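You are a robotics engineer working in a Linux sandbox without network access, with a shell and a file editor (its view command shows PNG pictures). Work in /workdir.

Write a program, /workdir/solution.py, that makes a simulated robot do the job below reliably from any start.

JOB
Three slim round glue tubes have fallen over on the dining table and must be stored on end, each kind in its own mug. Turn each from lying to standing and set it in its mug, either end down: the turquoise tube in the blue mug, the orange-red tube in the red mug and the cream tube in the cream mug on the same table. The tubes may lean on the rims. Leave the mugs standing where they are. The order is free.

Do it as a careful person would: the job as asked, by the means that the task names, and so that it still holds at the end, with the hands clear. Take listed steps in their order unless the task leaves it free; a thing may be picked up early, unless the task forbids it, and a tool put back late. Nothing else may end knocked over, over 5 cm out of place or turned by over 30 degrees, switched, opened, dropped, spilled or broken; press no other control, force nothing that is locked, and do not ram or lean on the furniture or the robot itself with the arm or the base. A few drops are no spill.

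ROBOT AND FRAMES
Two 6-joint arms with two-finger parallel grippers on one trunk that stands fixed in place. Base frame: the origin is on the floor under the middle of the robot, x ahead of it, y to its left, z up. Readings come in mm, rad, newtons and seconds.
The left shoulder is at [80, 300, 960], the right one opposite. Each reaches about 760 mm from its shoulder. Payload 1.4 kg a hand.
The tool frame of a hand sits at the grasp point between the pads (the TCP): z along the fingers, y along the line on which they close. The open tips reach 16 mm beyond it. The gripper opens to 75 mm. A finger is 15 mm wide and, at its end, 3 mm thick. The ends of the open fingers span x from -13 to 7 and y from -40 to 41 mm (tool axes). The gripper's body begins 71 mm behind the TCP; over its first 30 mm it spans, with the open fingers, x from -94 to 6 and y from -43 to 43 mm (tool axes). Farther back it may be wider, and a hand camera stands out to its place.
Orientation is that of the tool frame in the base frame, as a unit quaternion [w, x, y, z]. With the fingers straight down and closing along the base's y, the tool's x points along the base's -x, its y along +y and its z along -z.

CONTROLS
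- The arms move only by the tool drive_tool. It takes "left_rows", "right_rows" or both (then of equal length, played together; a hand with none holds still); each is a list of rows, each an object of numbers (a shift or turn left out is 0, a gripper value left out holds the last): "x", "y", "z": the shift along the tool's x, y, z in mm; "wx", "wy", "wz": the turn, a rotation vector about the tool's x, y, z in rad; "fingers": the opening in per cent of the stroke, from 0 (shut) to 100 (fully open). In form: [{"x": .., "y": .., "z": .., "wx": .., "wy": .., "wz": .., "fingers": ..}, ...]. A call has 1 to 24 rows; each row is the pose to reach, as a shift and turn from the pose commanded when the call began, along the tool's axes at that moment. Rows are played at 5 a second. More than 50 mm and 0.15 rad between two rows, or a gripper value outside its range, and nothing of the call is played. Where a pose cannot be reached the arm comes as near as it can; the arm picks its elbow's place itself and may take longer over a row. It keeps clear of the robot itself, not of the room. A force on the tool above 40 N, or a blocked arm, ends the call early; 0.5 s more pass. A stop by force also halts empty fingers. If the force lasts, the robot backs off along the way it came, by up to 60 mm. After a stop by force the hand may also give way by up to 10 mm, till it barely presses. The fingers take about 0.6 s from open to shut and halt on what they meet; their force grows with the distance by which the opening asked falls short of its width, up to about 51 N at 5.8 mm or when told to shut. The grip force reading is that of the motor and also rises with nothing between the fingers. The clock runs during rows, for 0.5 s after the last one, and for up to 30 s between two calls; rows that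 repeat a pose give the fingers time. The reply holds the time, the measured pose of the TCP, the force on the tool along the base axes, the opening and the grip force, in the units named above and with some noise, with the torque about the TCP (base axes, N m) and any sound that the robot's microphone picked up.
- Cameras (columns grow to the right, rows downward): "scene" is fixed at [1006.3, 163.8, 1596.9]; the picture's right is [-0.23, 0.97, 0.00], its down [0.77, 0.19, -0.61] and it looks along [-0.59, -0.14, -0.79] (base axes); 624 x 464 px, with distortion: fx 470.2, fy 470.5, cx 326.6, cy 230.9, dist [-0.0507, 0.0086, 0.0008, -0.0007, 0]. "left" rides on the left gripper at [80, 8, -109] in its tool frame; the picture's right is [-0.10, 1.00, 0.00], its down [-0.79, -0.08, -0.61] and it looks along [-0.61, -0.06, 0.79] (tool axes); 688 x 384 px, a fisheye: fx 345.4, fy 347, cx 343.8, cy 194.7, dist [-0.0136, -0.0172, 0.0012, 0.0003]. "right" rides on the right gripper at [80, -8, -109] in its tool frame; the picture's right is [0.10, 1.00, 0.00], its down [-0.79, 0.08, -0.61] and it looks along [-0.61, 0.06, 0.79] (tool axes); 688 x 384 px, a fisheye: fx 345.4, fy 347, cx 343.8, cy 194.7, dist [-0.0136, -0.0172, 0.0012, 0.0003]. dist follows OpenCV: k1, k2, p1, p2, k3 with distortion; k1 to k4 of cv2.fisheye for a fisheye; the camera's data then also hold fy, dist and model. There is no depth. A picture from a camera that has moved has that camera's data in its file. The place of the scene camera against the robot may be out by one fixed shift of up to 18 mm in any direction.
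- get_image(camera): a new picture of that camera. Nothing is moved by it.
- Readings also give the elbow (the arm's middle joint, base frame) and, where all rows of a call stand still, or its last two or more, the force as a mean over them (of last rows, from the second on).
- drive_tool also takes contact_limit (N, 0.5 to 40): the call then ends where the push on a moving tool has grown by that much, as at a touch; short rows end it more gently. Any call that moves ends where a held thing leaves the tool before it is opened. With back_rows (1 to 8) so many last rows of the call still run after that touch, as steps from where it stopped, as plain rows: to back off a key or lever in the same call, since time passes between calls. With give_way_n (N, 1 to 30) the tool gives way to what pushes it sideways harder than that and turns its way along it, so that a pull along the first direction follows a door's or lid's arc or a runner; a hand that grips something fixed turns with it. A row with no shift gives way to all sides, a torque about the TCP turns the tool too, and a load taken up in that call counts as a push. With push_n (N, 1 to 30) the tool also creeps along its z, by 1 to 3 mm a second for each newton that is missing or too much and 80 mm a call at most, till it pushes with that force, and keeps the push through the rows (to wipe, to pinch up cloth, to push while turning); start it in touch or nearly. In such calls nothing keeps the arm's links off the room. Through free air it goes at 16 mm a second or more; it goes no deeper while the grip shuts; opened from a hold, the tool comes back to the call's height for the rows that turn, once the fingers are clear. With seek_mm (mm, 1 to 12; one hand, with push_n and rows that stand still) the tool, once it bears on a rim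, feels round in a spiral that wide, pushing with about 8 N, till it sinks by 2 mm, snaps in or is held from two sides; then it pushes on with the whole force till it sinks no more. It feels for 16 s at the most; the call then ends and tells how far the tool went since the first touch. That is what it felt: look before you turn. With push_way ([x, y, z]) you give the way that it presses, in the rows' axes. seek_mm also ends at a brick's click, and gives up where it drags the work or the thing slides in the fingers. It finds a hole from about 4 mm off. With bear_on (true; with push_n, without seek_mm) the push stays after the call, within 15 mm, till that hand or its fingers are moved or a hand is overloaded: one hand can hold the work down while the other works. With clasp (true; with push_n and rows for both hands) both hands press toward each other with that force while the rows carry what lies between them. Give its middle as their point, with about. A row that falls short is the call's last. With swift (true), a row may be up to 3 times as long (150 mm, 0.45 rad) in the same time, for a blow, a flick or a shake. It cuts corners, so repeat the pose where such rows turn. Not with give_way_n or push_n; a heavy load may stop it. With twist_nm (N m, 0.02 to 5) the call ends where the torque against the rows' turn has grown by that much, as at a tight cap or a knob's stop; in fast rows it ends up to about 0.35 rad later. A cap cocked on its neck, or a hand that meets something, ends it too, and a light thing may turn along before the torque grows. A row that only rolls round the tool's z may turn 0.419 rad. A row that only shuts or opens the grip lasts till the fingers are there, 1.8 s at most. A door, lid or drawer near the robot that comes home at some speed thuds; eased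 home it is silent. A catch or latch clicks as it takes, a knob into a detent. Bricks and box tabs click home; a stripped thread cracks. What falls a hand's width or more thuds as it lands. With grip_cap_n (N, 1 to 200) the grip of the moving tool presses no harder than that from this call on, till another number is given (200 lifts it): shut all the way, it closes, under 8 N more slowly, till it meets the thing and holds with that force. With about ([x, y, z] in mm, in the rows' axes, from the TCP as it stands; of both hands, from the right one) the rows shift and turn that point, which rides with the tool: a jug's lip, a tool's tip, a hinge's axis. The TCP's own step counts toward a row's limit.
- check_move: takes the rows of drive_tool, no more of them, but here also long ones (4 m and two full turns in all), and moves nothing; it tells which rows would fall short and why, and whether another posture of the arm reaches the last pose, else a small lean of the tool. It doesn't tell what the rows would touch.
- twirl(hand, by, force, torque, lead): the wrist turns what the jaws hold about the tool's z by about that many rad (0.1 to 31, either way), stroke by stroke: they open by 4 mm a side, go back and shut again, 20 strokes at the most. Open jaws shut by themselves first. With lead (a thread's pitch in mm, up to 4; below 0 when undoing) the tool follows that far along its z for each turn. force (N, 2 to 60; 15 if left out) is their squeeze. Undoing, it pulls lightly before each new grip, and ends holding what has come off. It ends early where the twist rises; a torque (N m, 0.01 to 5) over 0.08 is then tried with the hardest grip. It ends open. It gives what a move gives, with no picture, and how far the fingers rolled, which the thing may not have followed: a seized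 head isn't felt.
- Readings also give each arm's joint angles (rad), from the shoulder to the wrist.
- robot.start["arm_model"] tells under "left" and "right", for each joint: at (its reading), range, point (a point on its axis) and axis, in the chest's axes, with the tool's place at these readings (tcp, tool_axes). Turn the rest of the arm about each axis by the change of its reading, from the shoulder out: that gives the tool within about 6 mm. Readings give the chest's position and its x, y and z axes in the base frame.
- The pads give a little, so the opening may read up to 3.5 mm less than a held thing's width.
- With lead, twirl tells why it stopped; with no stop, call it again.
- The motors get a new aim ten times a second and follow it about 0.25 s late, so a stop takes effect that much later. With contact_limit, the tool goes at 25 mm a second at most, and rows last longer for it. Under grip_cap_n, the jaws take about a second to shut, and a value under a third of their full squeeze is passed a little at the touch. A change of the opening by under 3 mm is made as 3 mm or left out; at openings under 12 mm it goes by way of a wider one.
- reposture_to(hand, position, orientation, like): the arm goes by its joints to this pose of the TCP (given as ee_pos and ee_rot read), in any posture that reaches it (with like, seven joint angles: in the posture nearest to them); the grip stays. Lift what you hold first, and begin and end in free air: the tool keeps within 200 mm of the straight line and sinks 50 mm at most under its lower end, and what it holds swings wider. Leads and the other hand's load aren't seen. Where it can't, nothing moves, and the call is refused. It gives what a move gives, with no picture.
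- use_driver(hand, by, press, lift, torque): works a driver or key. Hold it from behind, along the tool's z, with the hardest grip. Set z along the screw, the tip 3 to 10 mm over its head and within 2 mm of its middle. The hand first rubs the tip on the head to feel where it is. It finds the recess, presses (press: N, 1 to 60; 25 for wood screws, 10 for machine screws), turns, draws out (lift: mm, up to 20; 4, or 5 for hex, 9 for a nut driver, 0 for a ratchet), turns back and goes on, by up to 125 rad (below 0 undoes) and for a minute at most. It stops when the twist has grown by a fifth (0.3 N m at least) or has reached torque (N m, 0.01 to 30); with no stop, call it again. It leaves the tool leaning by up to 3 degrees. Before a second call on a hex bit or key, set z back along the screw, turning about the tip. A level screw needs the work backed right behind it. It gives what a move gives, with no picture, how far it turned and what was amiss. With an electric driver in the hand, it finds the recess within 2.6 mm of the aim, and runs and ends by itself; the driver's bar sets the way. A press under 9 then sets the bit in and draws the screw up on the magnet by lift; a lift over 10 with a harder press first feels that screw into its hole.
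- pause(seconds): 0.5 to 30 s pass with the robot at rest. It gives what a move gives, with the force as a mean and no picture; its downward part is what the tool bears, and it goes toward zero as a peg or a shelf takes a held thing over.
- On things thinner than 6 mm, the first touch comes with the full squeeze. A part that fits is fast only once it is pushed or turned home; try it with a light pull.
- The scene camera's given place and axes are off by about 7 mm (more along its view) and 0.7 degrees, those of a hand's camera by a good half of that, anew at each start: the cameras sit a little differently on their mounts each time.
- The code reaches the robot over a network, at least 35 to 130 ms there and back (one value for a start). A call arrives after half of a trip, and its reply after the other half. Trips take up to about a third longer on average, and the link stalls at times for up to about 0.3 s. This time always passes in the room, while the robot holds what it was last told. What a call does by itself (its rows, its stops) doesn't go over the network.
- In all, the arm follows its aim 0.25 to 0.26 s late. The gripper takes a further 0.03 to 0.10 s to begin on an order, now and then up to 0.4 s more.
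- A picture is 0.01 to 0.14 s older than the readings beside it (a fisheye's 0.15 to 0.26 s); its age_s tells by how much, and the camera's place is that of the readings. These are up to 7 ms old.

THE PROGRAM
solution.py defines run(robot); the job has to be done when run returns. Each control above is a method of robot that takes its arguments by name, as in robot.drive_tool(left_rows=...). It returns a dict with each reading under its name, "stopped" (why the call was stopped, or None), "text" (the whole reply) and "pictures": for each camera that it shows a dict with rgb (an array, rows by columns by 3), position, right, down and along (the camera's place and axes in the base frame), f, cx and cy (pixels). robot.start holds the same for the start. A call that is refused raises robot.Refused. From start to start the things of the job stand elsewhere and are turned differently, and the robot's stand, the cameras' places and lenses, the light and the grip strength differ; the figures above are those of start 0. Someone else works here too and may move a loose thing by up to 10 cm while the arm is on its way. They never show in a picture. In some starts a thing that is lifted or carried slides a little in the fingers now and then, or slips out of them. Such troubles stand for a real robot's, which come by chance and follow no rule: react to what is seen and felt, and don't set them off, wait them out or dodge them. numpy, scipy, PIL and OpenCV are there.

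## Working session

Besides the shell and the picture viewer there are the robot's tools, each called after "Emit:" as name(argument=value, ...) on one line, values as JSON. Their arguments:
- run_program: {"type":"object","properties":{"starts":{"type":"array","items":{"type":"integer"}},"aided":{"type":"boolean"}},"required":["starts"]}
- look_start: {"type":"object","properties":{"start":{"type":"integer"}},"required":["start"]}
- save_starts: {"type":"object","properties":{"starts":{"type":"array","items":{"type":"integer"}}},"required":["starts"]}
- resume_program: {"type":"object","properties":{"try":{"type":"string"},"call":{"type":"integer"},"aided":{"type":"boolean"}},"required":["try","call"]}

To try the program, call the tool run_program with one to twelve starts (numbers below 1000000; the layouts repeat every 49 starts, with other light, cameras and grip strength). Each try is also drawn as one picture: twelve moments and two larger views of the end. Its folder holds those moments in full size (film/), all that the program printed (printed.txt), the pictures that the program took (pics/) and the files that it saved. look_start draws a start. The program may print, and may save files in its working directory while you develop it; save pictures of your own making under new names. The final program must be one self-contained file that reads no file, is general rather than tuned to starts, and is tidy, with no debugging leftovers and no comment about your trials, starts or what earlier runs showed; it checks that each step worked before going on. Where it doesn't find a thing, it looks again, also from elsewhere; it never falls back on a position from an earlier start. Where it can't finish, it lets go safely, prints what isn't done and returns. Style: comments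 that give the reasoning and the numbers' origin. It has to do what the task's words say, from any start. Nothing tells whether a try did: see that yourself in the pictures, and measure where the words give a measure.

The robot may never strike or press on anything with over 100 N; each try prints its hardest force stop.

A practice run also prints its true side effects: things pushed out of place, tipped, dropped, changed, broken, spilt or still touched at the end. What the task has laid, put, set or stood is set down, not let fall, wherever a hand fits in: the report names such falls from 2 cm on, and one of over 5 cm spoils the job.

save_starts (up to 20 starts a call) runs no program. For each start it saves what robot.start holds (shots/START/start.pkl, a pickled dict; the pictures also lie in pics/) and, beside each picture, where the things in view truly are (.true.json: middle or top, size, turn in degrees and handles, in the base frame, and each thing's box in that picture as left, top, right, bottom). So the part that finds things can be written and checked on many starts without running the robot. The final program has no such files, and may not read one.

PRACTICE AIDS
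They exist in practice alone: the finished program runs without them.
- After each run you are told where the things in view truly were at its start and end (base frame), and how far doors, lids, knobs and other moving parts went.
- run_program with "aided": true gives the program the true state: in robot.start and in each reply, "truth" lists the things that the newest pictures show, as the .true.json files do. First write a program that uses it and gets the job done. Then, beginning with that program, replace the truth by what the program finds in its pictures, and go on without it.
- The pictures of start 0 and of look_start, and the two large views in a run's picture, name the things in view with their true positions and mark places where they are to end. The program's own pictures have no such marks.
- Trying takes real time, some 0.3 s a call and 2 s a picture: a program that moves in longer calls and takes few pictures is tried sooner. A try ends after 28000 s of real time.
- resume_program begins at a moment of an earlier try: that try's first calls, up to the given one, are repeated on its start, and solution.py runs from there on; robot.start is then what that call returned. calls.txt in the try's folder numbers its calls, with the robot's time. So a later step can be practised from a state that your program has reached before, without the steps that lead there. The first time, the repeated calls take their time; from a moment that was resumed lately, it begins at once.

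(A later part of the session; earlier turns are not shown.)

View /workdir/v/m0.png

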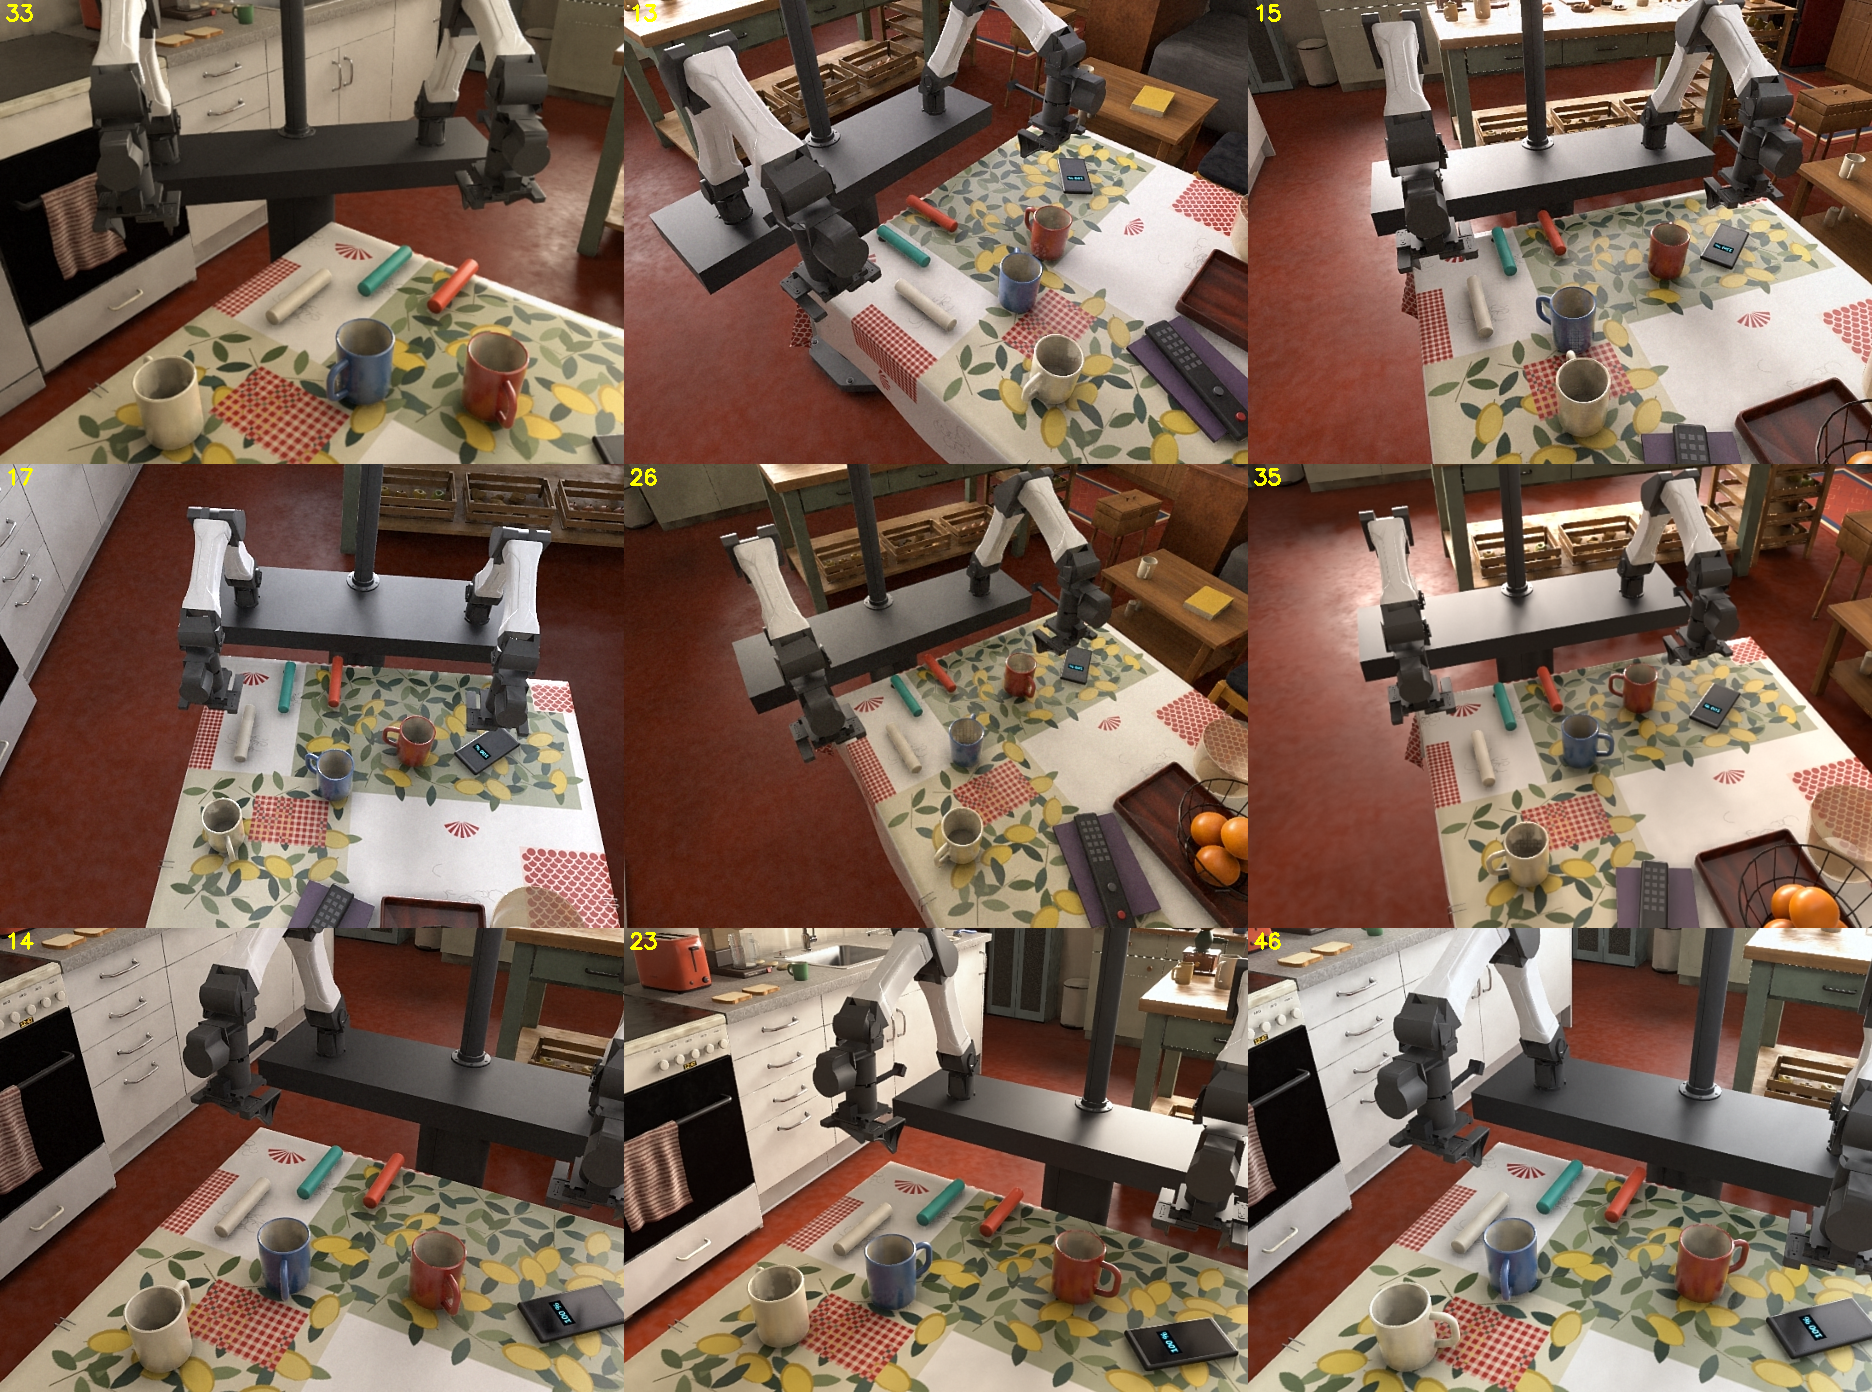

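View /workdir/v/m1.png

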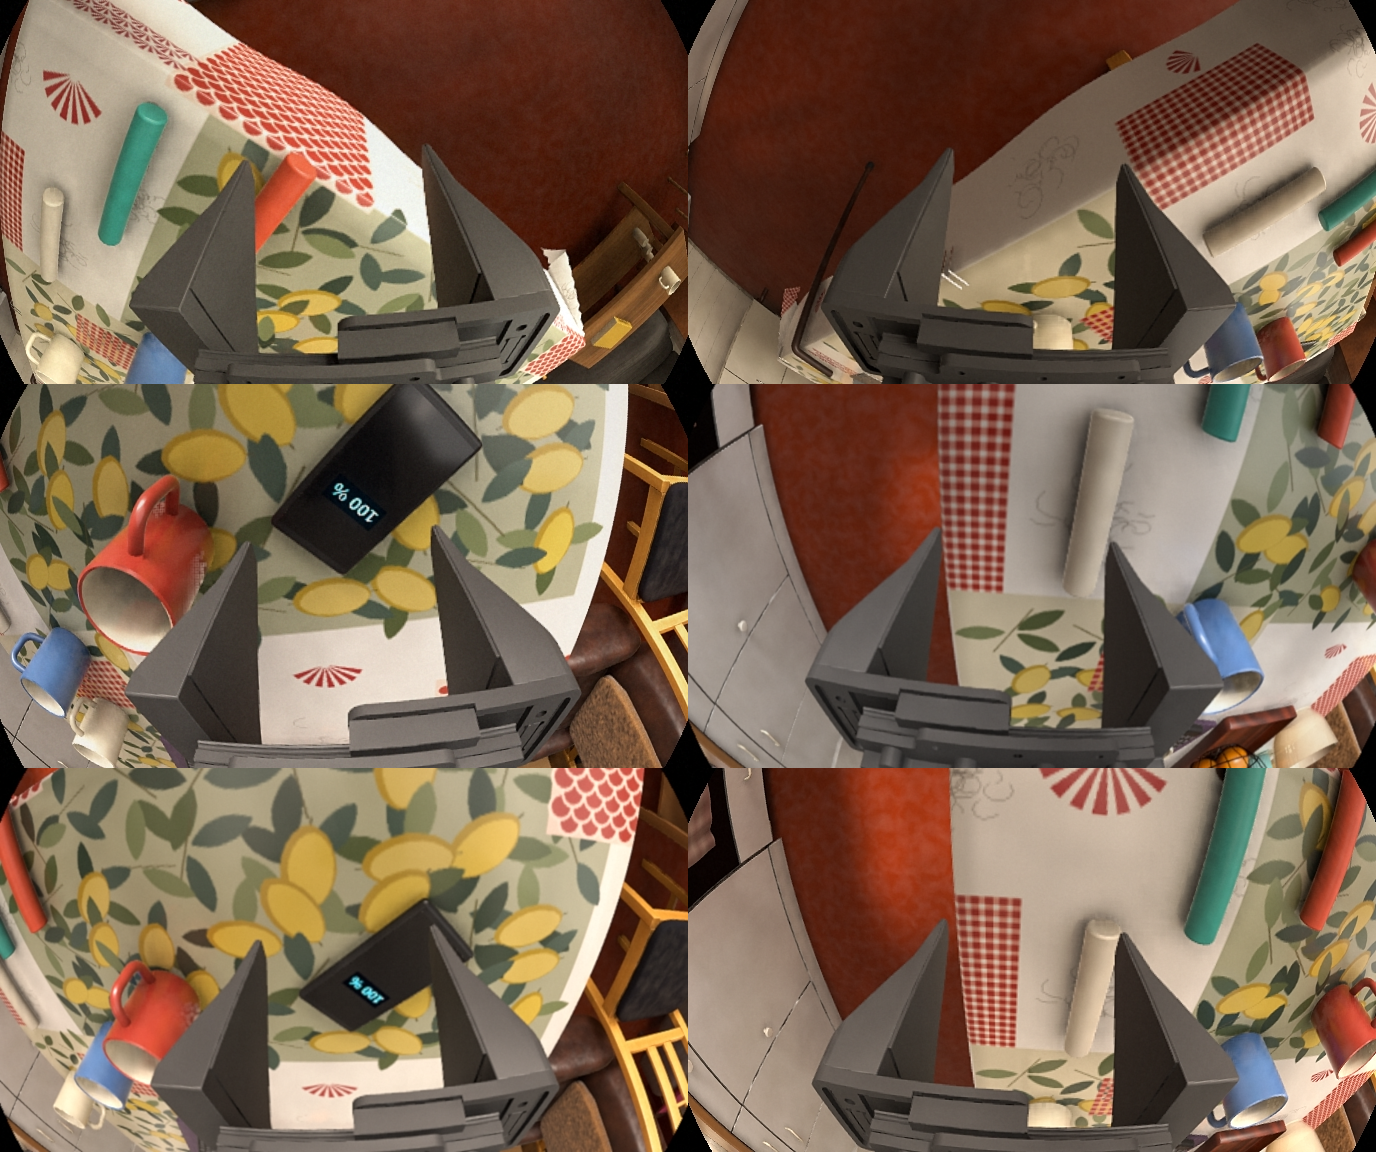

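```bash
cd /workdir; cat > kin.py <<'E'
import numpy as np
from scipy.spatial.transform import Rotation as Rot
def rot(axis, a):
    x,y,z=axis; c,s=np.cos(a),np.sin(a); K=np.array([[0,-z,y],[z,0,-x],[-y,x,0]])
    return np.eye(3)+s*K+(1-c)*K@K
def unit(v): v=np.asarray(v,float); return v/np.linalg.norm(v)
def rotvec(R): return Rot.from_matrix(R).as_rotvec()
def quat_R(q): return Rot.from_quat([q[1],q[2],q[3],q[0]]).as_matrix()
J=[0,1,3,4,5,6]
class Arm:
    def __init__(s,start,side):
        m=start['arm_model'][side]; c=np.array(start['chest position'])
        s.q0=np.array(m['at'])[J]; s.rng=np.array(m['range'])[J]
        s.pt=np.array(m['point'])[J]+c; s.ax=np.array([unit(m['axis'][j]) for j in J])
        s.tcp=np.array(m['tcp'])+c; s.R0=Rot.from_matrix(np.array(m['tool_axes']).T).as_matrix()
    def fk(s,q,full=False):
        R=np.eye(3); t=np.zeros(3); P=[];A=[]
        for i in range(6):
            p=R@s.pt[i]+t; a=R@s.ax[i]; P.append(p);A.append(a)
            Q=rot(a,q[i]-s.q0[i]); R=Q@R; t=Q@(t-p)+p
        out=(R@s.tcp+t,R@s.R0)
        return out+(np.array(P),np.array(A)) if full else out
    def ik(s,p,R,q=None,it=60):
        q=(s.q0 if q is None else q).copy()
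        for _ in range(it):
            pp,RR,P,A=s.fk(q,True)
            e=np.r_[p-pp,200*rotvec(R@RR.T)]
            if np.linalg.norm(e)<0.3: return q,True
            Jm=np.vstack([np.cross(A,pp-P).T,200*A.T])
            dq=np.linalg.solve(Jm.T@Jm+100*np.eye(6),Jm.T@e)
            dq*=min(1,0.4/np.abs(dq).max())
            q=np.clip(q+dq,np.maximum(s.rng[:,0],[-9,-9,0.26,-9,-9,-9]),s.rng[:,1])
        return q,False
E
cat > feas.py <<'E'
import json,pickle,numpy as np
from kin import *
d=pickle.load(open('shots/0/start.pkl','rb'))
arms={s:Arm(d,s) for s in('left','right')}
def truth(s):
    t=json.load(open(f'/workdir/shots/{s}/pics/000_scene.true.json'))['things']
    tubes=[x for x in t if x['name']=='glue tube']; mugs=[x for x in t if x['name']=='mug']
    T=[(np.array(x['centre']),np.array([-np.sin(np.radians(x['yaw'])),np.cos(np.radians(x['yaw'])),0])) for x in tubes]
    M=[(np.array(x['centre'])-19.5*np.array([np.cos(np.radians(x['yaw'])),np.sin(np.radians(x['yaw'])),0]),np.radians(x['yaw'])) for x in mugs]
    return T,M
if __name__=='__main__':
  for s in range(49):
    T,M=truth(s); o=[]
    for k in range(3):
        c,u=T[k]; m=M[k][0]
        for side in (['right'],['left'],['right'])[k] if s!=33 else ['left','right']:
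            a=arms[side]; ok=[]
            for al in range(0,60,5):
                r=np.radians(al); z=-u*np.sin(r)-np.array([0,0,np.cos(r)]); y=np.cross([0,0,1],u)
                R=np.column_stack([np.cross(y,z),y,z])
                q,f=a.ik(c+55*u+[0,0,6],R)
                if f: ok.append(al)
            o.append(f"{side[0]} amax {max(ok) if ok else None} dist {np.linalg.norm(m[:2]-a.pt[0][:2]):.0f}")
    print(s,' | '.join(o))
E
python3 feas.py
```

```text
0 r amax 15 dist 671 | l amax 20 dist 407 | r amax None dist 770
1 r amax 25 dist 606 | l amax 30 dist 421 | r amax None dist 734
2 r amax 20 dist 626 | l amax 0 dist 547 | r amax None dist 760
3 r amax 30 dist 596 | l amax 25 dist 393 | r amax 0 dist 717
4 r amax 35 dist 595 | l amax 40 dist 325 | r amax 10 dist 699
5 r amax 30 dist 549 | l amax 15 dist 412 | r amax 0 dist 708
6 r amax 30 dist 563 | l amax 25 dist 396 | r amax 0 dist 681
7 r amax 25 dist 617 | l amax 30 dist 418 | r amax None dist 707
8 r amax 30 dist 609 | l amax 15 dist 479 | r amax 0 dist 683
9 r amax 20 dist 644 | l amax 10 dist 521 | r amax None dist 725
10 r amax 30 dist 576 | l amax 15 dist 392 | r amax 0 dist 710
11 r amax 25 dist 636 | l amax 30 dist 394 | r amax None dist 678
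12 r amax 30 dist 617 | l amax 15 dist 470 | r amax 0 dist 709
13 r amax 25 dist 609 | l amax 30 dist 522 | r amax None dist 715
14 r amax 20 dist 601 | l amax 0 dist 531 | r amax None dist 775
15 r amax 40 dist 530 | l amax 25 dist 402 | r amax 15 dist 662
16 r amax 30 dist 592 | l amax 25 dist 471 | r amax 0 dist 680
17 r amax 40 dist 554 | l amax 25 dist 408 | r amax 15 dist 625
18 r amax 35 dist 560 | l amax 40 dist 372 | r amax 10 dist 604
19 r amax 30 dist 580 | l amax 25 dist 429 | r amax 0 dist 663
20 r amax 20 dist 620 | l amax 0 dist 518 | r amax None dist 722
21 r amax 20 dist 629 | l amax 10 dist 571 | r amax None dist 726
22 r amax 30 dist 551 | l amax 15 dist 445 | r amax 0 dist 733
23 r amax 20 dist 602 | l amax 0 dist 444 | r amax None dist 724
24 r amax 20 dist 592 | l amax 0 dist 488 | r amax None dist 746
25 r amax 40 dist 579 | l amax 35 dist 343 | r amax 10 dist 711
26 r amax 35 dist 530 | l amax 40 dist 343 | r amax 10 dist 657
27 r amax 20 dist 653 | l amax 10 dist 470 | r amax None dist 743
28 r amax 20 dist 640 | l amax 0 dist 553 | r amax None dist 755
29 r amax 20 dist 646 | l amax 10 dist 457 | r amax None dist 726
30 r amax 30 dist 605 | l amax 25 dist 387 | r amax 0 dist 674
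31 r amax 40 dist 550 | l amax 25 dist 390 | r amax 15 dist 662
32 r amax 30 dist 628 | l amax 25 dist 450 | r amax 0 dist 693
33 l amax 5 dist 687 | r amax None dist 700 | l amax 0 dist 692 | r amax None dist 834 | l amax None dist 858 | r amax 5 dist 662
34 r amax 15 dist 619 | l amax 20 dist 493 | r amax None dist 752
35 r amax 30 dist 554 | l amax 25 dist 352 | r amax 0 dist 719
36 r amax 35 dist 599 | l amax 40 dist 404 | r amax 10 dist 657
37 r amax 20 dist 620 | l amax 10 dist 482 | r amax None dist 764
38 r amax 30 dist 578 | l amax 15 dist 488 | r amax 0 dist 674
39 r amax 20 dist 641 | l amax 10 dist 441 | r amax None dist 690
40 r amax 40 dist 550 | l amax 35 dist 405 | r amax 10 dist 678
41 r amax 40 dist 549 | l amax 25 dist 405 | r amax 15 dist 659
42 r amax 30 dist 573 | l amax 15 dist 437 | r amax 0 dist 736
43 r amax 30 dist 618 | l amax 25 dist 387 | r amax 0 dist 696
44 r amax 40 dist 566 | l amax 35 dist 370 | r amax 10 dist 635
45 r amax 40 dist 482 | l amax 25 dist 408 | r amax 15 dist 634
46 r amax 40 dist 478 | l amax 25 dist 382 | r amax 15 dist 639
47 r amax 30 dist 559 | l amax 25 dist 427 | r amax 0 dist 738
48 r amax 35 dist 595 | l amax 40 dist 367 | r amax 10 dist 671
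```

```bash
cd /workdir; cat > cam.py <<'E'
import numpy as np, itertools
from scipy.optimize import least_squares
from scipy.spatial.transform import Rotation as Rot
class Cam:
    def __init__(s,p):
        s.p=np.array(p['position'],float); s.R=Rot.from_matrix(np.column_stack([p['right'],p['down'],p['along']])).as_matrix()
        s.f=np.array([p['f'],p['fy']]); s.c=np.array([p['cx'],p['cy']]); s.k=np.array(p['dist']); s.fish=p['model']=='fisheye'
        s.rgb=p.get('rgb')
    def proj(s,X,p=None,R=None):
        v=(np.asarray(X,float)-(s.p if p is None else p))@(s.R if R is None else R); k=s.k
        if s.fish:
            r=np.hypot(v[...,0],v[...,1])+1e-9; t=np.arctan2(r,v[...,2]); t2=t*t
            d=t*(1+t2*(k[0]+t2*(k[1]+t2*(k[2]+t2*k[3]))))
            u=v[...,:2]*(d/r)[...,None]
        else:
            x=v[...,0]/v[...,2];y=v[...,1]/v[...,2];r2=x*x+y*y;g=1+r2*(k[0]+r2*(k[1]+r2*k[4]))
            u=np.stack([x*g+2*k[2]*x*y+k[3]*(r2+2*x*x),y*g+k[2]*(r2+2*y*y)+2*k[3]*x*y],-1)
        return u*s.f+s.c
def corners(t):
    R=Rot.from_euler('ZX',[t['yaw'],t['tilt']],degrees=True).as_matrix()
    return np.array(t['centre'])+(np.array(list(itertools.product([-.5,.5],repeat=3)))*t['size'])@R.T
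def boxfit(c,things):
    H,W=c.rgb.shape[:2]
    def res(x):
        R=Rot.from_rotvec(x[3:]).as_matrix()@c.R; o=[]
        for t in things:
            u=c.proj(corners(t),c.p+x[:3],R); b=np.r_[u.min(0),u.max(0)]; tb=np.array(t['box'])
            ok=(tb>0)&(tb<[W-1,H-1,W-1,H-1])
            o+=list((b-tb)[ok])
        return np.array(o)
    r0=res(np.zeros(6))
    if len(r0)<8: return None
    r=least_squares(res,np.zeros(6),x_scale=[1,1,1,.003,.003,.003],loss='soft_l1')
    return r.x,np.sqrt(np.mean(r0**2)),np.sqrt(np.mean(r.fun**2)),len(r0)
E
python3 - <<'E'
import pickle,json,numpy as np
from cam import *
np.set_printoptions(precision=1,suppress=True)
for s in range(8):
    d=pickle.load(open(f'shots/{s}/start.pkl','rb'))
    for n in('scene','left','right'):
        c=Cam(d['pictures'][n]); th=json.load(open(f'shots/{s}/pics/000_{n}.true.json'))['things']
        r=boxfit(c,th)
        if r: print(s,n,r[0][:3],np.degrees(r[0][3:]),'%.1f %.1f %d'%r[1:])
E
```

```text
0 scene [  3.9 -11.1  25.3] [ 0.7 -0.4  0. ] 7.7 7.1 28
0 left [29.5 -7.5 36.9] [ 1.4 10.4  1.1] 23.2 19.4 23
0 right [ -7.3  18.3 193.5] [-14.2   8.3  -3.2] 23.0 19.9 21
1 scene [47.7 -4.  34.3] [-1.9  2.2 -0. ] 12.3 8.3 28
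1 left [37.7 42.4 29.2] [-8.7  9.2 -0.5] 27.8 18.2 23
1 right [-47.1  17.7  55.5] [-6.3 -3.5 -2.7] 20.1 16.4 21
2 scene [-12.4  27.3  76.1] [1.5 0.4 1.4] 24.8 17.7 26
2 left [-18.8  -8.2  13.5] [ 2.2 -4.1  1.5] 18.3 14.1 24
2 right [-0.4  0.9  3.2] [-1.2  1.2  4.1] 35.6 30.9 24
3 scene [-51.4   8.7  80.2] [-1.4 -4.5  1. ] 8.8 3.5 28
3 left [ 6.3 -5.9 21.1] [1.3 4.9 0.3] 14.3 10.3 23
3 right [-41.4  19.4  73.3] [-8.7 -2.9 -3.1] 26.2 24.9 22
4 scene [-19.7  35.7  93.8] [-2.7 -4.   1.4] 7.9 6.2 28
4 left [ 2.6  5.2 49.4] [-2.   3.  -0.3] 30.1 17.9 22
4 right [ 67.2 -80.   48.3] [ 5.2 17.1  2.5] 31.3 28.1 20
5 scene [ 50.7 -19.2  25.5] [ 2.2  1.3 -1.1] 11.7 8.3 28
5 left [-6.2 -3.1 18.9] [2.8 0.7 0.4] 22.5 19.6 23
5 right [-52.3   2.3 -41. ] [ -0.3 -14.8   2.9] 30.2 22.6 22
6 scene [-15.2  41.3  76.8] [-3.4 -1.5 -0.9] 5.4 4.1 28
6 left [-3.9 -4.2  8.8] [ 0.7 -0.9  0.3] 14.5 13.4 24
6 right [-39.4  19.8 -32.2] [ 1.2 -9.6 -4.6] 25.4 25.0 22
7 scene [-14.8  57.   81.4] [-1.3 -3.4  1.9] 8.4 6.3 27
7 left [-16.4 -43.5  45.6] [6.5 0.8 4.4] 22.1 18.8 24
7 right [-27.1  26.5  40.9] [-6.3 -4.6 -2. ] 24.7 18.8 22
```

```bash
cd /workdir; cat > explib.py <<'E'
import pickle
np.set_printoptions(precision=1,suppress=True,linewidth=150)
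LOG=[]
class Hand:
    def __init__(s,robot,side):
        s.r=robot; s.side=side; s.arm=Arm(robot.start,side); s.take(robot.start)
        s.cp,s.cR=s.p.copy(),s.R.copy()
    def take(s,d):
        s.d=d; s.p=np.array(d[s.side+'_ee_pos']); s.R=quat_R(d[s.side+'_ee_rot']); s.q=np.array(d[s.side+'_joint angles'])[J]
    def sync(s,p,R):
        x,y,z,w=Rot.from_matrix(R).as_quat()
        d=s.r.reposture_to(hand=s.side,position=list(map(float,p)),orientation=[float(w),float(x),float(y),float(z)]); s.take(d); s.cp,s.cR=np.array(p,float),R
        s.show('sync')
    def show(s,tag):
        d=s.d
        print(tag,'t',d['time'],'cmd',s.cp,'err',s.p-s.cp,'rot',np.degrees(rotvec(s.R@s.cR.T)),'F',d[s.side+'_force'],'open',d[s.side+'_opening'],d[s.side+'_finger_force'],'stop',d['stopped'], 'q',s.q.round(2).tolist())
    def play(s,poses,fingers=None,tag='',**kw):
        for i in range(0,len(poses),24):
            rows=[]
            for p,R in poses[i:i+24]:
                t=s.cR.T@(p-s.cp); w=rotvec(s.cR.T@R)
                row=dict(zip(['x','y','z','wx','wy','wz'],map(float,np.r_[t,w])))
                if fingers is not None: row['fingers']=fingers
                rows.append(row)
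            d=s.r.drive_tool(**{s.side+'_rows':rows},**kw); s.take(d)
            s.cp,s.cR=p,R
            if d['stopped']: print(d['text']); break
        s.show(tag); return d
    def line(s,p,R=None,step=30,**kw):
        R=s.cR if R is None else R; p=np.array(p,float)
        w=rotvec(R@s.cR.T); n=int(max(1,np.ceil(np.linalg.norm(p-s.cp)/step),np.ceil(np.linalg.norm(w)/0.11)))
        return s.play([(s.cp+(p-s.cp)*k/n,Rot.from_rotvec(w*k/n).as_matrix()@s.cR) for k in range(1,n+1)],**kw)
def snap(robot,tag,cams):
    o={}
    for c in cams:
        d=robot.get_image(camera=c); o[c]=d
    LOG.append((tag,o)); pickle.dump(LOG,open('log.pkl','wb')); return d
def frame(z,y):
    z=unit(z); y=unit(np.array(y)-z*np.dot(y,z)); return np.column_stack([np.cross(y,z),y,z])
def pitched(az,tilt):
    az,tilt=np.radians([az,tilt]); u=np.array([np.cos(az),np.sin(az),0])
    return frame(u*np.sin(tilt)-np.array([0,0,np.cos(tilt)]),np.cross([0,0,1],u))
E
cat > e1.py <<'E'
def tubes(d): return [t for t in d['truth'] if t['name']=='glue tube']
def run(robot):
    tr=robot.start['truth']; print(tr if not isinstance(tr,list) else tr[:2])
    H=Hand(robot,'right'); L=Hand(robot,'left')
    H.sync([400,-300,980],pitched(0,0)); print(H.d['text'])
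    L.sync([400,300,980],pitched(0,0))
    snap(robot,'home',['scene','right','left'])
    c=np.array([325.,-120,774])
    R=pitched(0,-20); g=c+[55,0,8]
    d=H.line(g-80*R[:,2],R,tag='pre'); print(d.keys(), d['pictures'].keys() if 'pictures' in d else None)
    snap(robot,'pre',['scene','right'])
    e=H.p-H.cp
    H.line(g-e+[0,0,12],tag='near')
    snap(robot,'near',['scene','right'])
    d=H.line(H.cp-[0,0,30],step=4,contact_limit=4,tag='touch')
    snap(robot,'touch',['scene','right'])
    H.line(H.cp,tag='still')
    H.line(H.cp+[0,0,5],tag='up5')
    H.line(H.cp+[0,0,3],tag='up3')
    H.play([(H.cp,H.cR)]*5,fingers=0,tag='shut')
    d=snap(robot,'shut',['right','scene']); print(tubes(d))
    H.line(H.cp+[0,0,100],tag='lift')
    d=snap(robot,'lift',['right','scene']); print(tubes(d))
    H.sync([420,-200,1000],pitched(0,0))
    d=snap(robot,'p',['right','scene']); print(tubes(d))
    L.sync([430,200,1000],pitched(-60,40))
    for p,az,t in [([450,-200,1020],10,30),([500,-200,1020],10,70),([560,-50,1020],28,70),([650,-300,1020],0,70),([740,-200,1020],8,80),([600,-200,1020],30,70),([600,-200,1020],-10,70),([560,-50,1020],28,70)]:
        H.line(p,pitched(az,t),tag='pose')
        d=snap(robot,'p',['right','left','scene']); print(tubes(d))
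E
cat kin.py explib.py e1.py > solution.py
```

```text
(no output)
```

Emit:
run_program(starts=[3], aided=true)

```text
start 3: the program crashed; ended at 14 s after 24 calls; force stops 0; side effects: glue stick is still touched; picture: runs/004_start3/film.png
truly, at the start (base frame, mm): glue tube middle [325.0, -120.0, 774.0], turned -90.0 degrees; mug middle [597.0, -11.0, 807.0], turned 73.0 degrees; glue tube middle [295.0, 0.0, 774.0], turned -90.0 degrees; mug middle [417.0, 190.0, 807.0], turned 166.0 degrees; glue tube middle [475.0, -200.0, 774.0], turned -90.0 degrees; mug middle [784.0, -172.0, 807.0], turned -13.0 degrees; mobile phone middle [460.0, 370.0, 765.0], turned -140.0 degrees
truly, at the end (base frame, mm): glue tube middle [323.0, -121.0, 870.0], turned -91.0 degrees; mug middle [597.0, -11.0, 807.0], turned 73.0 degrees; glue tube middle [295.0, 0.0, 774.0], turned -90.0 degrees; mug middle [417.0, 190.0, 807.0], turned 166.0 degrees; glue tube middle [475.0, -200.0, 774.0], turned -90.0 degrees; mug middle [784.0, -172.0, 807.0], turned -13.0 degrees; mobile phone middle [460.0, 370.0, 765.0], turned -140.0 degrees
.2, 1.21, 1.45, 0.39]
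still t 8.2 cmd [ 380.2 -103.3  751.8] err [  5.8 -16.   33.3] rot [ 0.2 -2.5 -0.2] F [1.1, 0.6, -0.7] open 75.0 0.1 stop None q [0.41, 1.01, 1.2, 1.21, 1.45, 0.39]
up5 t 9.0 cmd [ 380.2 -103.3  756.8] err [  3.9 -17.3  29.7] rot [-0.  -1.9 -0.2] F [-1.2, -0.6, -1.7] open 75.0 0.2 stop None q [0.4, 1.01, 1.2, 1.22, 1.45, 0.39]
up3 t 9.7 cmd [ 380.2 -103.3  759.8] err [  3.8 -17.3  29.2] rot [-0.1 -2.1 -0.1] F [3.2, 0.0, -0.9] open 75.0 0.1 stop None q [0.41, 1.0, 1.2, 1.23, 1.45, 0.39]
shut t 11.7 cmd [ 380.2 -103.3  759.8] err [  3.9 -17.   30.3] rot [-0.  -2.1 -0.1] F [3.6, 1.0, -0.8] open 27.0 51.1 stop None q [0.41, 1.0, 1.2, 1.23, 1.45, 0.39]
[{'name': 'glue tube', 'centre': [325.0, -121.0, 774.0], 'size': [28.0, 28.0, 150.0], 'yaw': -91.0, 'tilt': 90, 'foot_top_z': [759.0, 789.0]}, {'name': 'glue tube', 'centre': [295.0, 0.0, 774.0], 'size': [28.0, 28.0, 150.0], 'yaw': -90.0, 'tilt': 90, 'foot_top_z': [760.0, 788.0]}, {'name': 'glue tube', 'centre': [475.0, -200.0, 774.0], 'size': [28.0, 28.0, 150.0], 'yaw': -90.0, 'tilt': 90, 'foot_top_z': [760.0, 788.0]}]
lift t 13.3 cmd [ 380.2 -103.3  859.8] err [  1.7 -17.4  26.1] rot [ 0.1 -2.3 -0. ] F [-3.6, -2.1, -3.4] open 27.0 50.5 stop None q [0.41, 0.87, 1.06, 1.5, 1.45, 0.39]
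[{'name': 'glue tube', 'centre': [323.0, -121.0, 870.0], 'size': [28.0, 28.0, 150.0], 'yaw': -91.0, 'tilt': 90, 'foot_top_z': [855.0, 885.0]}, {'name': 'glue tube', 'centre': [295.0, 0.0, 774.0], 'size': [28.0, 28.0, 150.0], 'yaw': -90.0, 'tilt': 90, 'foot_top_z': [760.0, 788.0]}, {'name': 'glue tube', 'centre': [475.0, -200.0, 774.0], 'size': [28.0, 28.0, 150.0], 'yaw': -90.0, 'tilt': 90, 'foot_top_z': [760.0, 788.0]}]
Traceback (most recent call last):
  File "solution.py", line 99, in run
    H.sync([420,-200,1000],pitched(0,0))
    ~~~~~~^^^^^^^^^^^^^^^^^^^^^^^^^^^^^^
  File "solution.py", line 45, in sync
    d=s.r.reposture_to(hand=s.side,position=list(map(float,p)),orientation=[float(w),float(x),float(y),float(z)]); s.take(d); s.cp,s.cR=np.array(p,float),R
Refused: it found no way there; nothing moved
```

```bash
cd /workdir; ls runs/004_start3 runs/004_start3/pics | head -60; cut -c1-260 runs/004_start3/printed.txt | head -70; cat runs/004_start3/calls.txt | cut -c1-150
```

```text
runs/004_start3:
calls.txt
film
film.png
log.pkl
pics
printed.txt
solution.py

runs/004_start3/pics:
000_left.json
000_left.png
000_right.json
000_right.png
000_scene.json
000_scene.png
003_scene.json
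003_scene.png
004_right.json
004_right.png
005_left.json
005_left.png
007_scene.json
007_scene.png
008_right.json
008_right.png
010_scene.json
010_scene.png
011_right.json
011_right.png
013_scene.json
013_scene.png
014_right.json
014_right.png
019_right.json
019_right.png
020_scene.json
020_scene.png
022_right.json
022_right.png
023_scene.json
023_scene.png
[{'name': 'glue tube', 'centre': [325.0, -120.0, 774.0], 'size': [28.0, 28.0, 150.0], 'yaw': -90.0, 'tilt': 90, 'foot_top_z': [760.0, 788.0]}, {'name': 'mug', 'centre': [597.0, -11.0, 807.0], 'size': [117.0, 78.0, 94.0], 'yaw': 73.0, 'tilt': 0, 'foot_top_z': [
sync t 1.0 cmd [ 400. -300.  980.] err [-1.3 -1.5 -5.6] rot [ 0.   0.9 -0.1] F [-5.4, -0.1, -2.9] open 75.0 0.0 stop None q [-0.0, 0.45, 1.3, 1.41, 1.57, -0.0]
time: 1.0
left_ee_pos: [399.1, 299.6, 885.8]
left_ee_rot: [0.004, 0.006, 1.0, 0.003]
left_force: [-0.8, -0.4, 0.3]
left_wrist_torque: [0.02, -0.04, 0.0]
left_opening: 75.0
left_finger_force: 0.1
left_joint angles: [0.005, 0.466, 0.0, 1.625, 1.044, 1.578, -0.005]
left_elbow: [199.0, 299.1, 1196.2]
right_ee_pos: [398.7, -301.5, 974.4]
right_ee_rot: [-0.008, 0.001, 1.0, 0.0]
right_force: [-5.4, -0.1, -2.9]
right_wrist_torque: [-0.13, -0.04, -0.01]
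right_opening: 75.0
right_finger_force: 0.0
right_joint angles: [-0.003, 0.449, 0.0, 1.299, 1.41, 1.571, -0.002]
right_elbow: [195.0, -300.0, 1197.9]
chest position: [0.0, 0.2, 960.0]
chest axes: [[1.0, 0.0, 0.0], [0.0, 1.0, 0.0], [0.0, 0.0, 1.0]]
sync t 2.0 cmd [400. 300. 980.] err [-1.4 -0.6 -5.4] rot [ 0.1  0.8 -0.6] F [-2.9, -0.1, -4.8] open 75.0 0.0 stop None q [0.0, 0.45, 1.3, 1.41, 1.57, -0.01]
pre t 4.4 cmd [ 407.4 -120.   857.2] err [ -0.2 -16.7  12.2] rot [ 0.2 -2.5  0.1] F [-10.0, -3.6, -0.6] open 75.0 0.0 stop None q [0.35, 0.97, 0.93, 1.52, 1.46, 0.34]
dict_keys(['stopped', 'text', 'time', 'left_ee_pos', 'left_ee_rot', 'left_force', 'left_wrist_torque', 'left_opening', 'left_finger_force', 'left_joint angles', 'left_elbow', 'right_ee_pos', 'right_ee_rot', 'right_force', 'right_wrist_torque', 'right_opening',
near t 5.7 cmd [ 380.2 -103.3  781.8] err [  7.4 -15.4  14. ] rot [ 0.3 -2.8 -0.1] F [-4.3, -2.3, 1.3] open 75.0 0.1 stop None q [0.41, 0.99, 1.19, 1.24, 1.45, 0.39]
time: 7.3
left_ee_pos: [399.1, 299.2, 974.8]
left_ee_rot: [-0.006, 0.005, 1.0, 0.001]
left_force: [-2.0, 1.2, 1.1]
left_wrist_torque: [0.0, 0.0, -0.02]
left_opening: 75.0
left_finger_force: 0.1
left_joint angles: [0.003, 0.449, 0.0, 1.297, 1.408, 1.573, -0.007]
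left_elbow: [194.1, 299.0, 1198.0]
right_ee_pos: [386.1, -119.3, 785.3]
right_ee_rot: [-0.152, 0.001, 0.988, 0.002]
right_force: [4.4, 1.4, -1.7]
right_wrist_torque: [0.03, -0.04, 0.01]
right_opening: 75.0
right_finger_force: 0.1
right_joint angles: [0.407, 1.009, 0.0, 1.204, 1.21, 1.449, 0.391]
right_elbow: [283.9, -204.1, 1100.9]
right joints allow a turn about the tool's z of: [1.571, -2.443]
chest position: [0.0, 0.2, 960.0]
chest axes: [[1.0, 0.0, 0.0], [0.0, 1.0, 0.0], [0.0, 0.0, 1.0]]
stopped in row 4 (right hand): the force on the tool changed by as much as was asked; the commanded pose now lies on the row's line, as far along as the tool got
touch t 7.3 cmd [ 380.2 -103.3  751.8] err [  5.9 -16.   33.5] rot [ 0.2 -2.5 -0.2] F [4.4, 1.4, -1.7] open 75.0 0.1 stop stopped in row 4 (right hand): the force on the tool changed by as much as was asked; the commanded pose now lies on the row's line, as fa
still t 8.2 cmd [ 380.2 -103.3  751.8] err [  5.8 -16.   33.3] rot [ 0.2 -2.5 -0.2] F [1.1, 0.6, -0.7] open 75.0 0.1 stop None q [0.41, 1.01, 1.2, 1.21, 1.45, 0.39]
up5 t 9.0 cmd [ 380.2 -103.3  756.8] err [  3.9 -17.3  29.7] rot [-0.  -1.9 -0.2] F [-1.2, -0.6, -1.7] open 75.0 0.2 stop None q [0.4, 1.01, 1.2, 1.22, 1.45, 0.39]
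up3 t 9.7 cmd [ 380.2 -103.3  759.8] err [  3.8 -17.3  29.2] rot [-0.1 -2.1 -0.1] F [3.2, 0.0, -0.9] open 75.0 0.1 stop None q [0.41, 1.0, 1.2, 1.23, 1.45, 0.39]
shut t 11.7 cmd [ 380.2 -103.3  759.8] err [  3.9 -17.   30.3] rot [-0.  -2.1 -0.1] F [3.6, 1.0, -0.8] open 27.0 51.1 stop None q [0.41, 1.0, 1.2, 1.23, 1.45, 0.39]
[{'name': 'glue tube', 'centre': [325.0, -121.0, 774.0], 'size': [28.0, 28.0, 150.0], 'yaw': -91.0, 'tilt': 90, 'foot_top_z': [759.0, 789.0]}, {'name': 'glue tube', 'centre': [295.0, 0.0, 774.0], 'size': [28.0, 28.0, 150.0], 'yaw': -90.0, 'tilt': 90, 'foot_top
lift t 13.3 cmd [ 380.2 -103.3  859.8] err [  1.7 -17.4  26.1] rot [ 0.1 -2.3 -0. ] F [-3.6, -2.1, -3.4] open 27.0 50.5 stop None q [0.41, 0.87, 1.06, 1.5, 1.45, 0.39]
[{'name': 'glue tube', 'centre': [323.0, -121.0, 870.0], 'size': [28.0, 28.0, 150.0], 'yaw': -91.0, 'tilt': 90, 'foot_top_z': [855.0, 885.0]}, {'name': 'glue tube', 'centre': [295.0, 0.0, 774.0], 'size': [28.0, 28.0, 150.0], 'yaw': -90.0, 'tilt': 90, 'foot_top
Traceback (most recent call last):
  File "solution.py", line 99, in run
    H.sync([420,-200,1000],pitched(0,0))
    ~~~~~~^^^^^^^^^^^^^^^^^^^^^^^^^^^^^^
  File "solution.py", line 45, in sync
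    d=s.r.reposture_to(hand=s.side,position=list(map(float,p)),orientation=[float(w),float(x),float(y),float(z)]); s.take(d); s.cp,s.cR=np.array(p,float),R
Refused: it found no way there; nothing moved
1 1.0 s reposture_to
2 2.0 s reposture_to
3 2.1 s get_image
4 2.1 s get_image
5 2.2 s get_image
6 4.4 s drive_tool
7 4.5 s get_image
8 4.5 s get_image
9 5.7 s drive_tool
10 5.8 s get_image
11 5.9 s get_image
12 7.3 s drive_tool
13 7.3 s get_image
14 7.4 s get_image
15 8.2 s drive_tool
16 9.0 s drive_tool
17 9.7 s drive_tool
18 11.7 s drive_tool
19 11.8 s get_image
20 11.8 s get_image
21 13.3 s drive_tool
22 13.3 s get_image
23 13.4 s get_image
```

View /workdir/runs/004_start3/film.png

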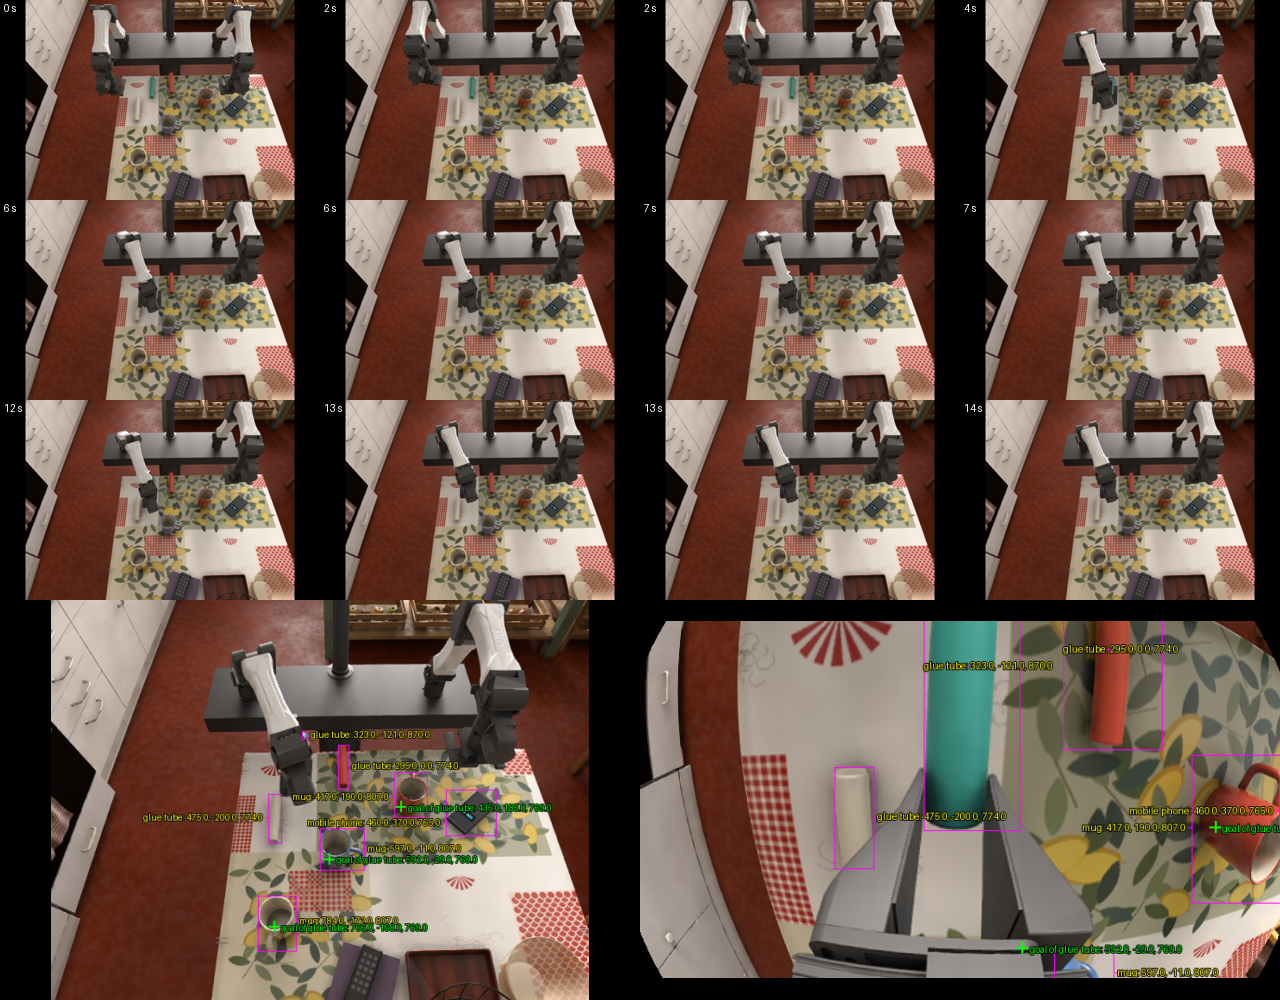

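```bash
cd /workdir; cat > explib.py <<'E'
import pickle
np.set_printoptions(precision=1,suppress=True,linewidth=200)
LOG=[]
class Hand:
    def __init__(s,robot,side):
        s.r=robot; s.side=side; s.arm=Arm(robot.start,side); s.take(robot.start)
    def take(s,d):
        s.d=d; s.p=np.array(d[s.side+'_ee_pos']); s.R=quat_R(d[s.side+'_ee_rot']); s.q=np.array(d[s.side+'_joint angles'])[J]
    def show(s,tag,p,R):
        d=s.d
        print(tag,'t',d['time'],'at',s.p,'err',s.p-p,'rot',np.degrees(rotvec(s.R@R.T)),'F',d[s.side+'_force'],'open',d[s.side+'_opening'],d[s.side+'_finger_force'],'stop',(d['stopped'] or '')[:60], 'q',s.q.round(2).tolist())
    def play(s,poses,fingers=None,tag='',**kw):
        for i in range(0,len(poses),24):
            rows=[]
            for p,R in poses[i:i+24]:
                t=s.R.T@(p-s.p); w=rotvec(s.R.T@R)
                row=dict(zip(['x','y','z','wx','wy','wz'],map(float,np.r_[t,w])))
                if fingers is not None: row['fingers']=fingers
                rows.append(row)
            d=s.r.drive_tool(**{s.side+'_rows':rows},**kw); s.take(d)
            if d['stopped']: break
        if tag: s.show(tag,p,R)
        return d
    def line(s,p,R=None,step=30,**kw):
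        R=s.R if R is None else R; p=np.array(p,float)
        w=rotvec(R@s.R.T); n=int(max(1,np.ceil(np.linalg.norm(p-s.p)/step),np.ceil(np.linalg.norm(w)/0.11)))
        return s.play([(s.p+(p-s.p)*k/n,Rot.from_rotvec(w*k/n).as_matrix()@s.R) for k in range(1,n+1)],**kw)
    def joint(s,p,R,tag='',fix=1):
        p=np.array(p,float); q,ok=s.arm.ik(p,R,s.q)
        if not ok: print('NO IK',tag,p); return False
        n=int(max(1,np.ceil(np.abs(q-s.q).max()/0.07),np.ceil(np.linalg.norm(p-s.p)/25),np.ceil(np.linalg.norm(rotvec(R@s.R.T))/0.09)))
        s.play([s.arm.fk(s.q+(q-s.q)*k/n) for k in range(1,n+1)],tag=tag)
        for _ in range(fix): s.line(p,R,tag=tag+' fix')
        return True
def snap(robot,tag,cams):
    o={}
    for c in cams:
        d=robot.get_image(camera=c); o[c]=d
    LOG.append((tag,o)); pickle.dump(LOG,open('log.pkl','wb')); return d
def frame(z,y):
    z=unit(z); y=unit(np.array(y)-z*np.dot(y,z)); return np.column_stack([np.cross(y,z),y,z])
def pitched(az,tilt):
    az,tilt=np.radians([az,tilt]); u=np.array([np.cos(az),np.sin(az),0])
    return frame(u*np.sin(tilt)-np.array([0,0,np.cos(tilt)]),np.cross([0,0,1],u))
E
cat > e1.py <<'E'
def tubes(d): return [(t['centre'],t['yaw'],t['tilt'],t['foot_top_z']) for t in d['truth'] if t['name']=='glue tube'][:1]
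def run(robot):
    tr=[t for t in robot.start['truth'] if t['name']=='glue tube']
    c=np.array(tr[0]['centre'])
    H=Hand(robot,'right'); L=Hand(robot,'left')
    H.joint([400,-300,980],pitched(0,0),'home'); L.joint([400,300,980],pitched(0,0))
    snap(robot,'home',['scene','right','left'])
    R=pitched(0,-12); g=c+[55,0,6]
    H.joint(g+[0,0,100],pitched(0,0),'over')
    snap(robot,'over',['right'])
    H.joint(g+[0,0,45],R,'pre')
    snap(robot,'pre',['right'])
    H.line(g+[0,0,12],R,tag='near')
    snap(robot,'near',['right'])
    for k in range(8):
        H.line(H.p-[0,0,3],tag='down')
    snap(robot,'touch',['right'])
    for k in range(4):
        H.line(H.p+[0,0,3],tag='up')
    H.play([(H.p,H.R)]*5,fingers=0,tag='shut')
    d=snap(robot,'shut',['right','scene']); print(tubes(d))
    H.line(H.p+[0,0,60],tag='lift')
    d=snap(robot,'lift',['right','scene']); print(tubes(d))
    H.joint([420,-200,980],pitched(10,10),'up')
    d=snap(robot,'p',['right','scene']); print(tubes(d))
    L.joint([430,200,1000],pitched(-60,40),'L')
    for p,az,t in [([480,-200,1020],10,45),([520,-200,1020],10,78),([560,-50,1020],28,78),([650,-300,1020],0,78),([760,-200,1020],8,78),([600,-200,1020],30,78),([600,-200,1020],-10,78),([560,-50,1020],28,78)]:
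        H.joint(p,pitched(az,t),tag='pose',fix=0)
        d=snap(robot,'p',['right','left','scene']); print(tubes(d))
E
cat kin.py explib.py e1.py > solution.py
```

```text
(no output)
```

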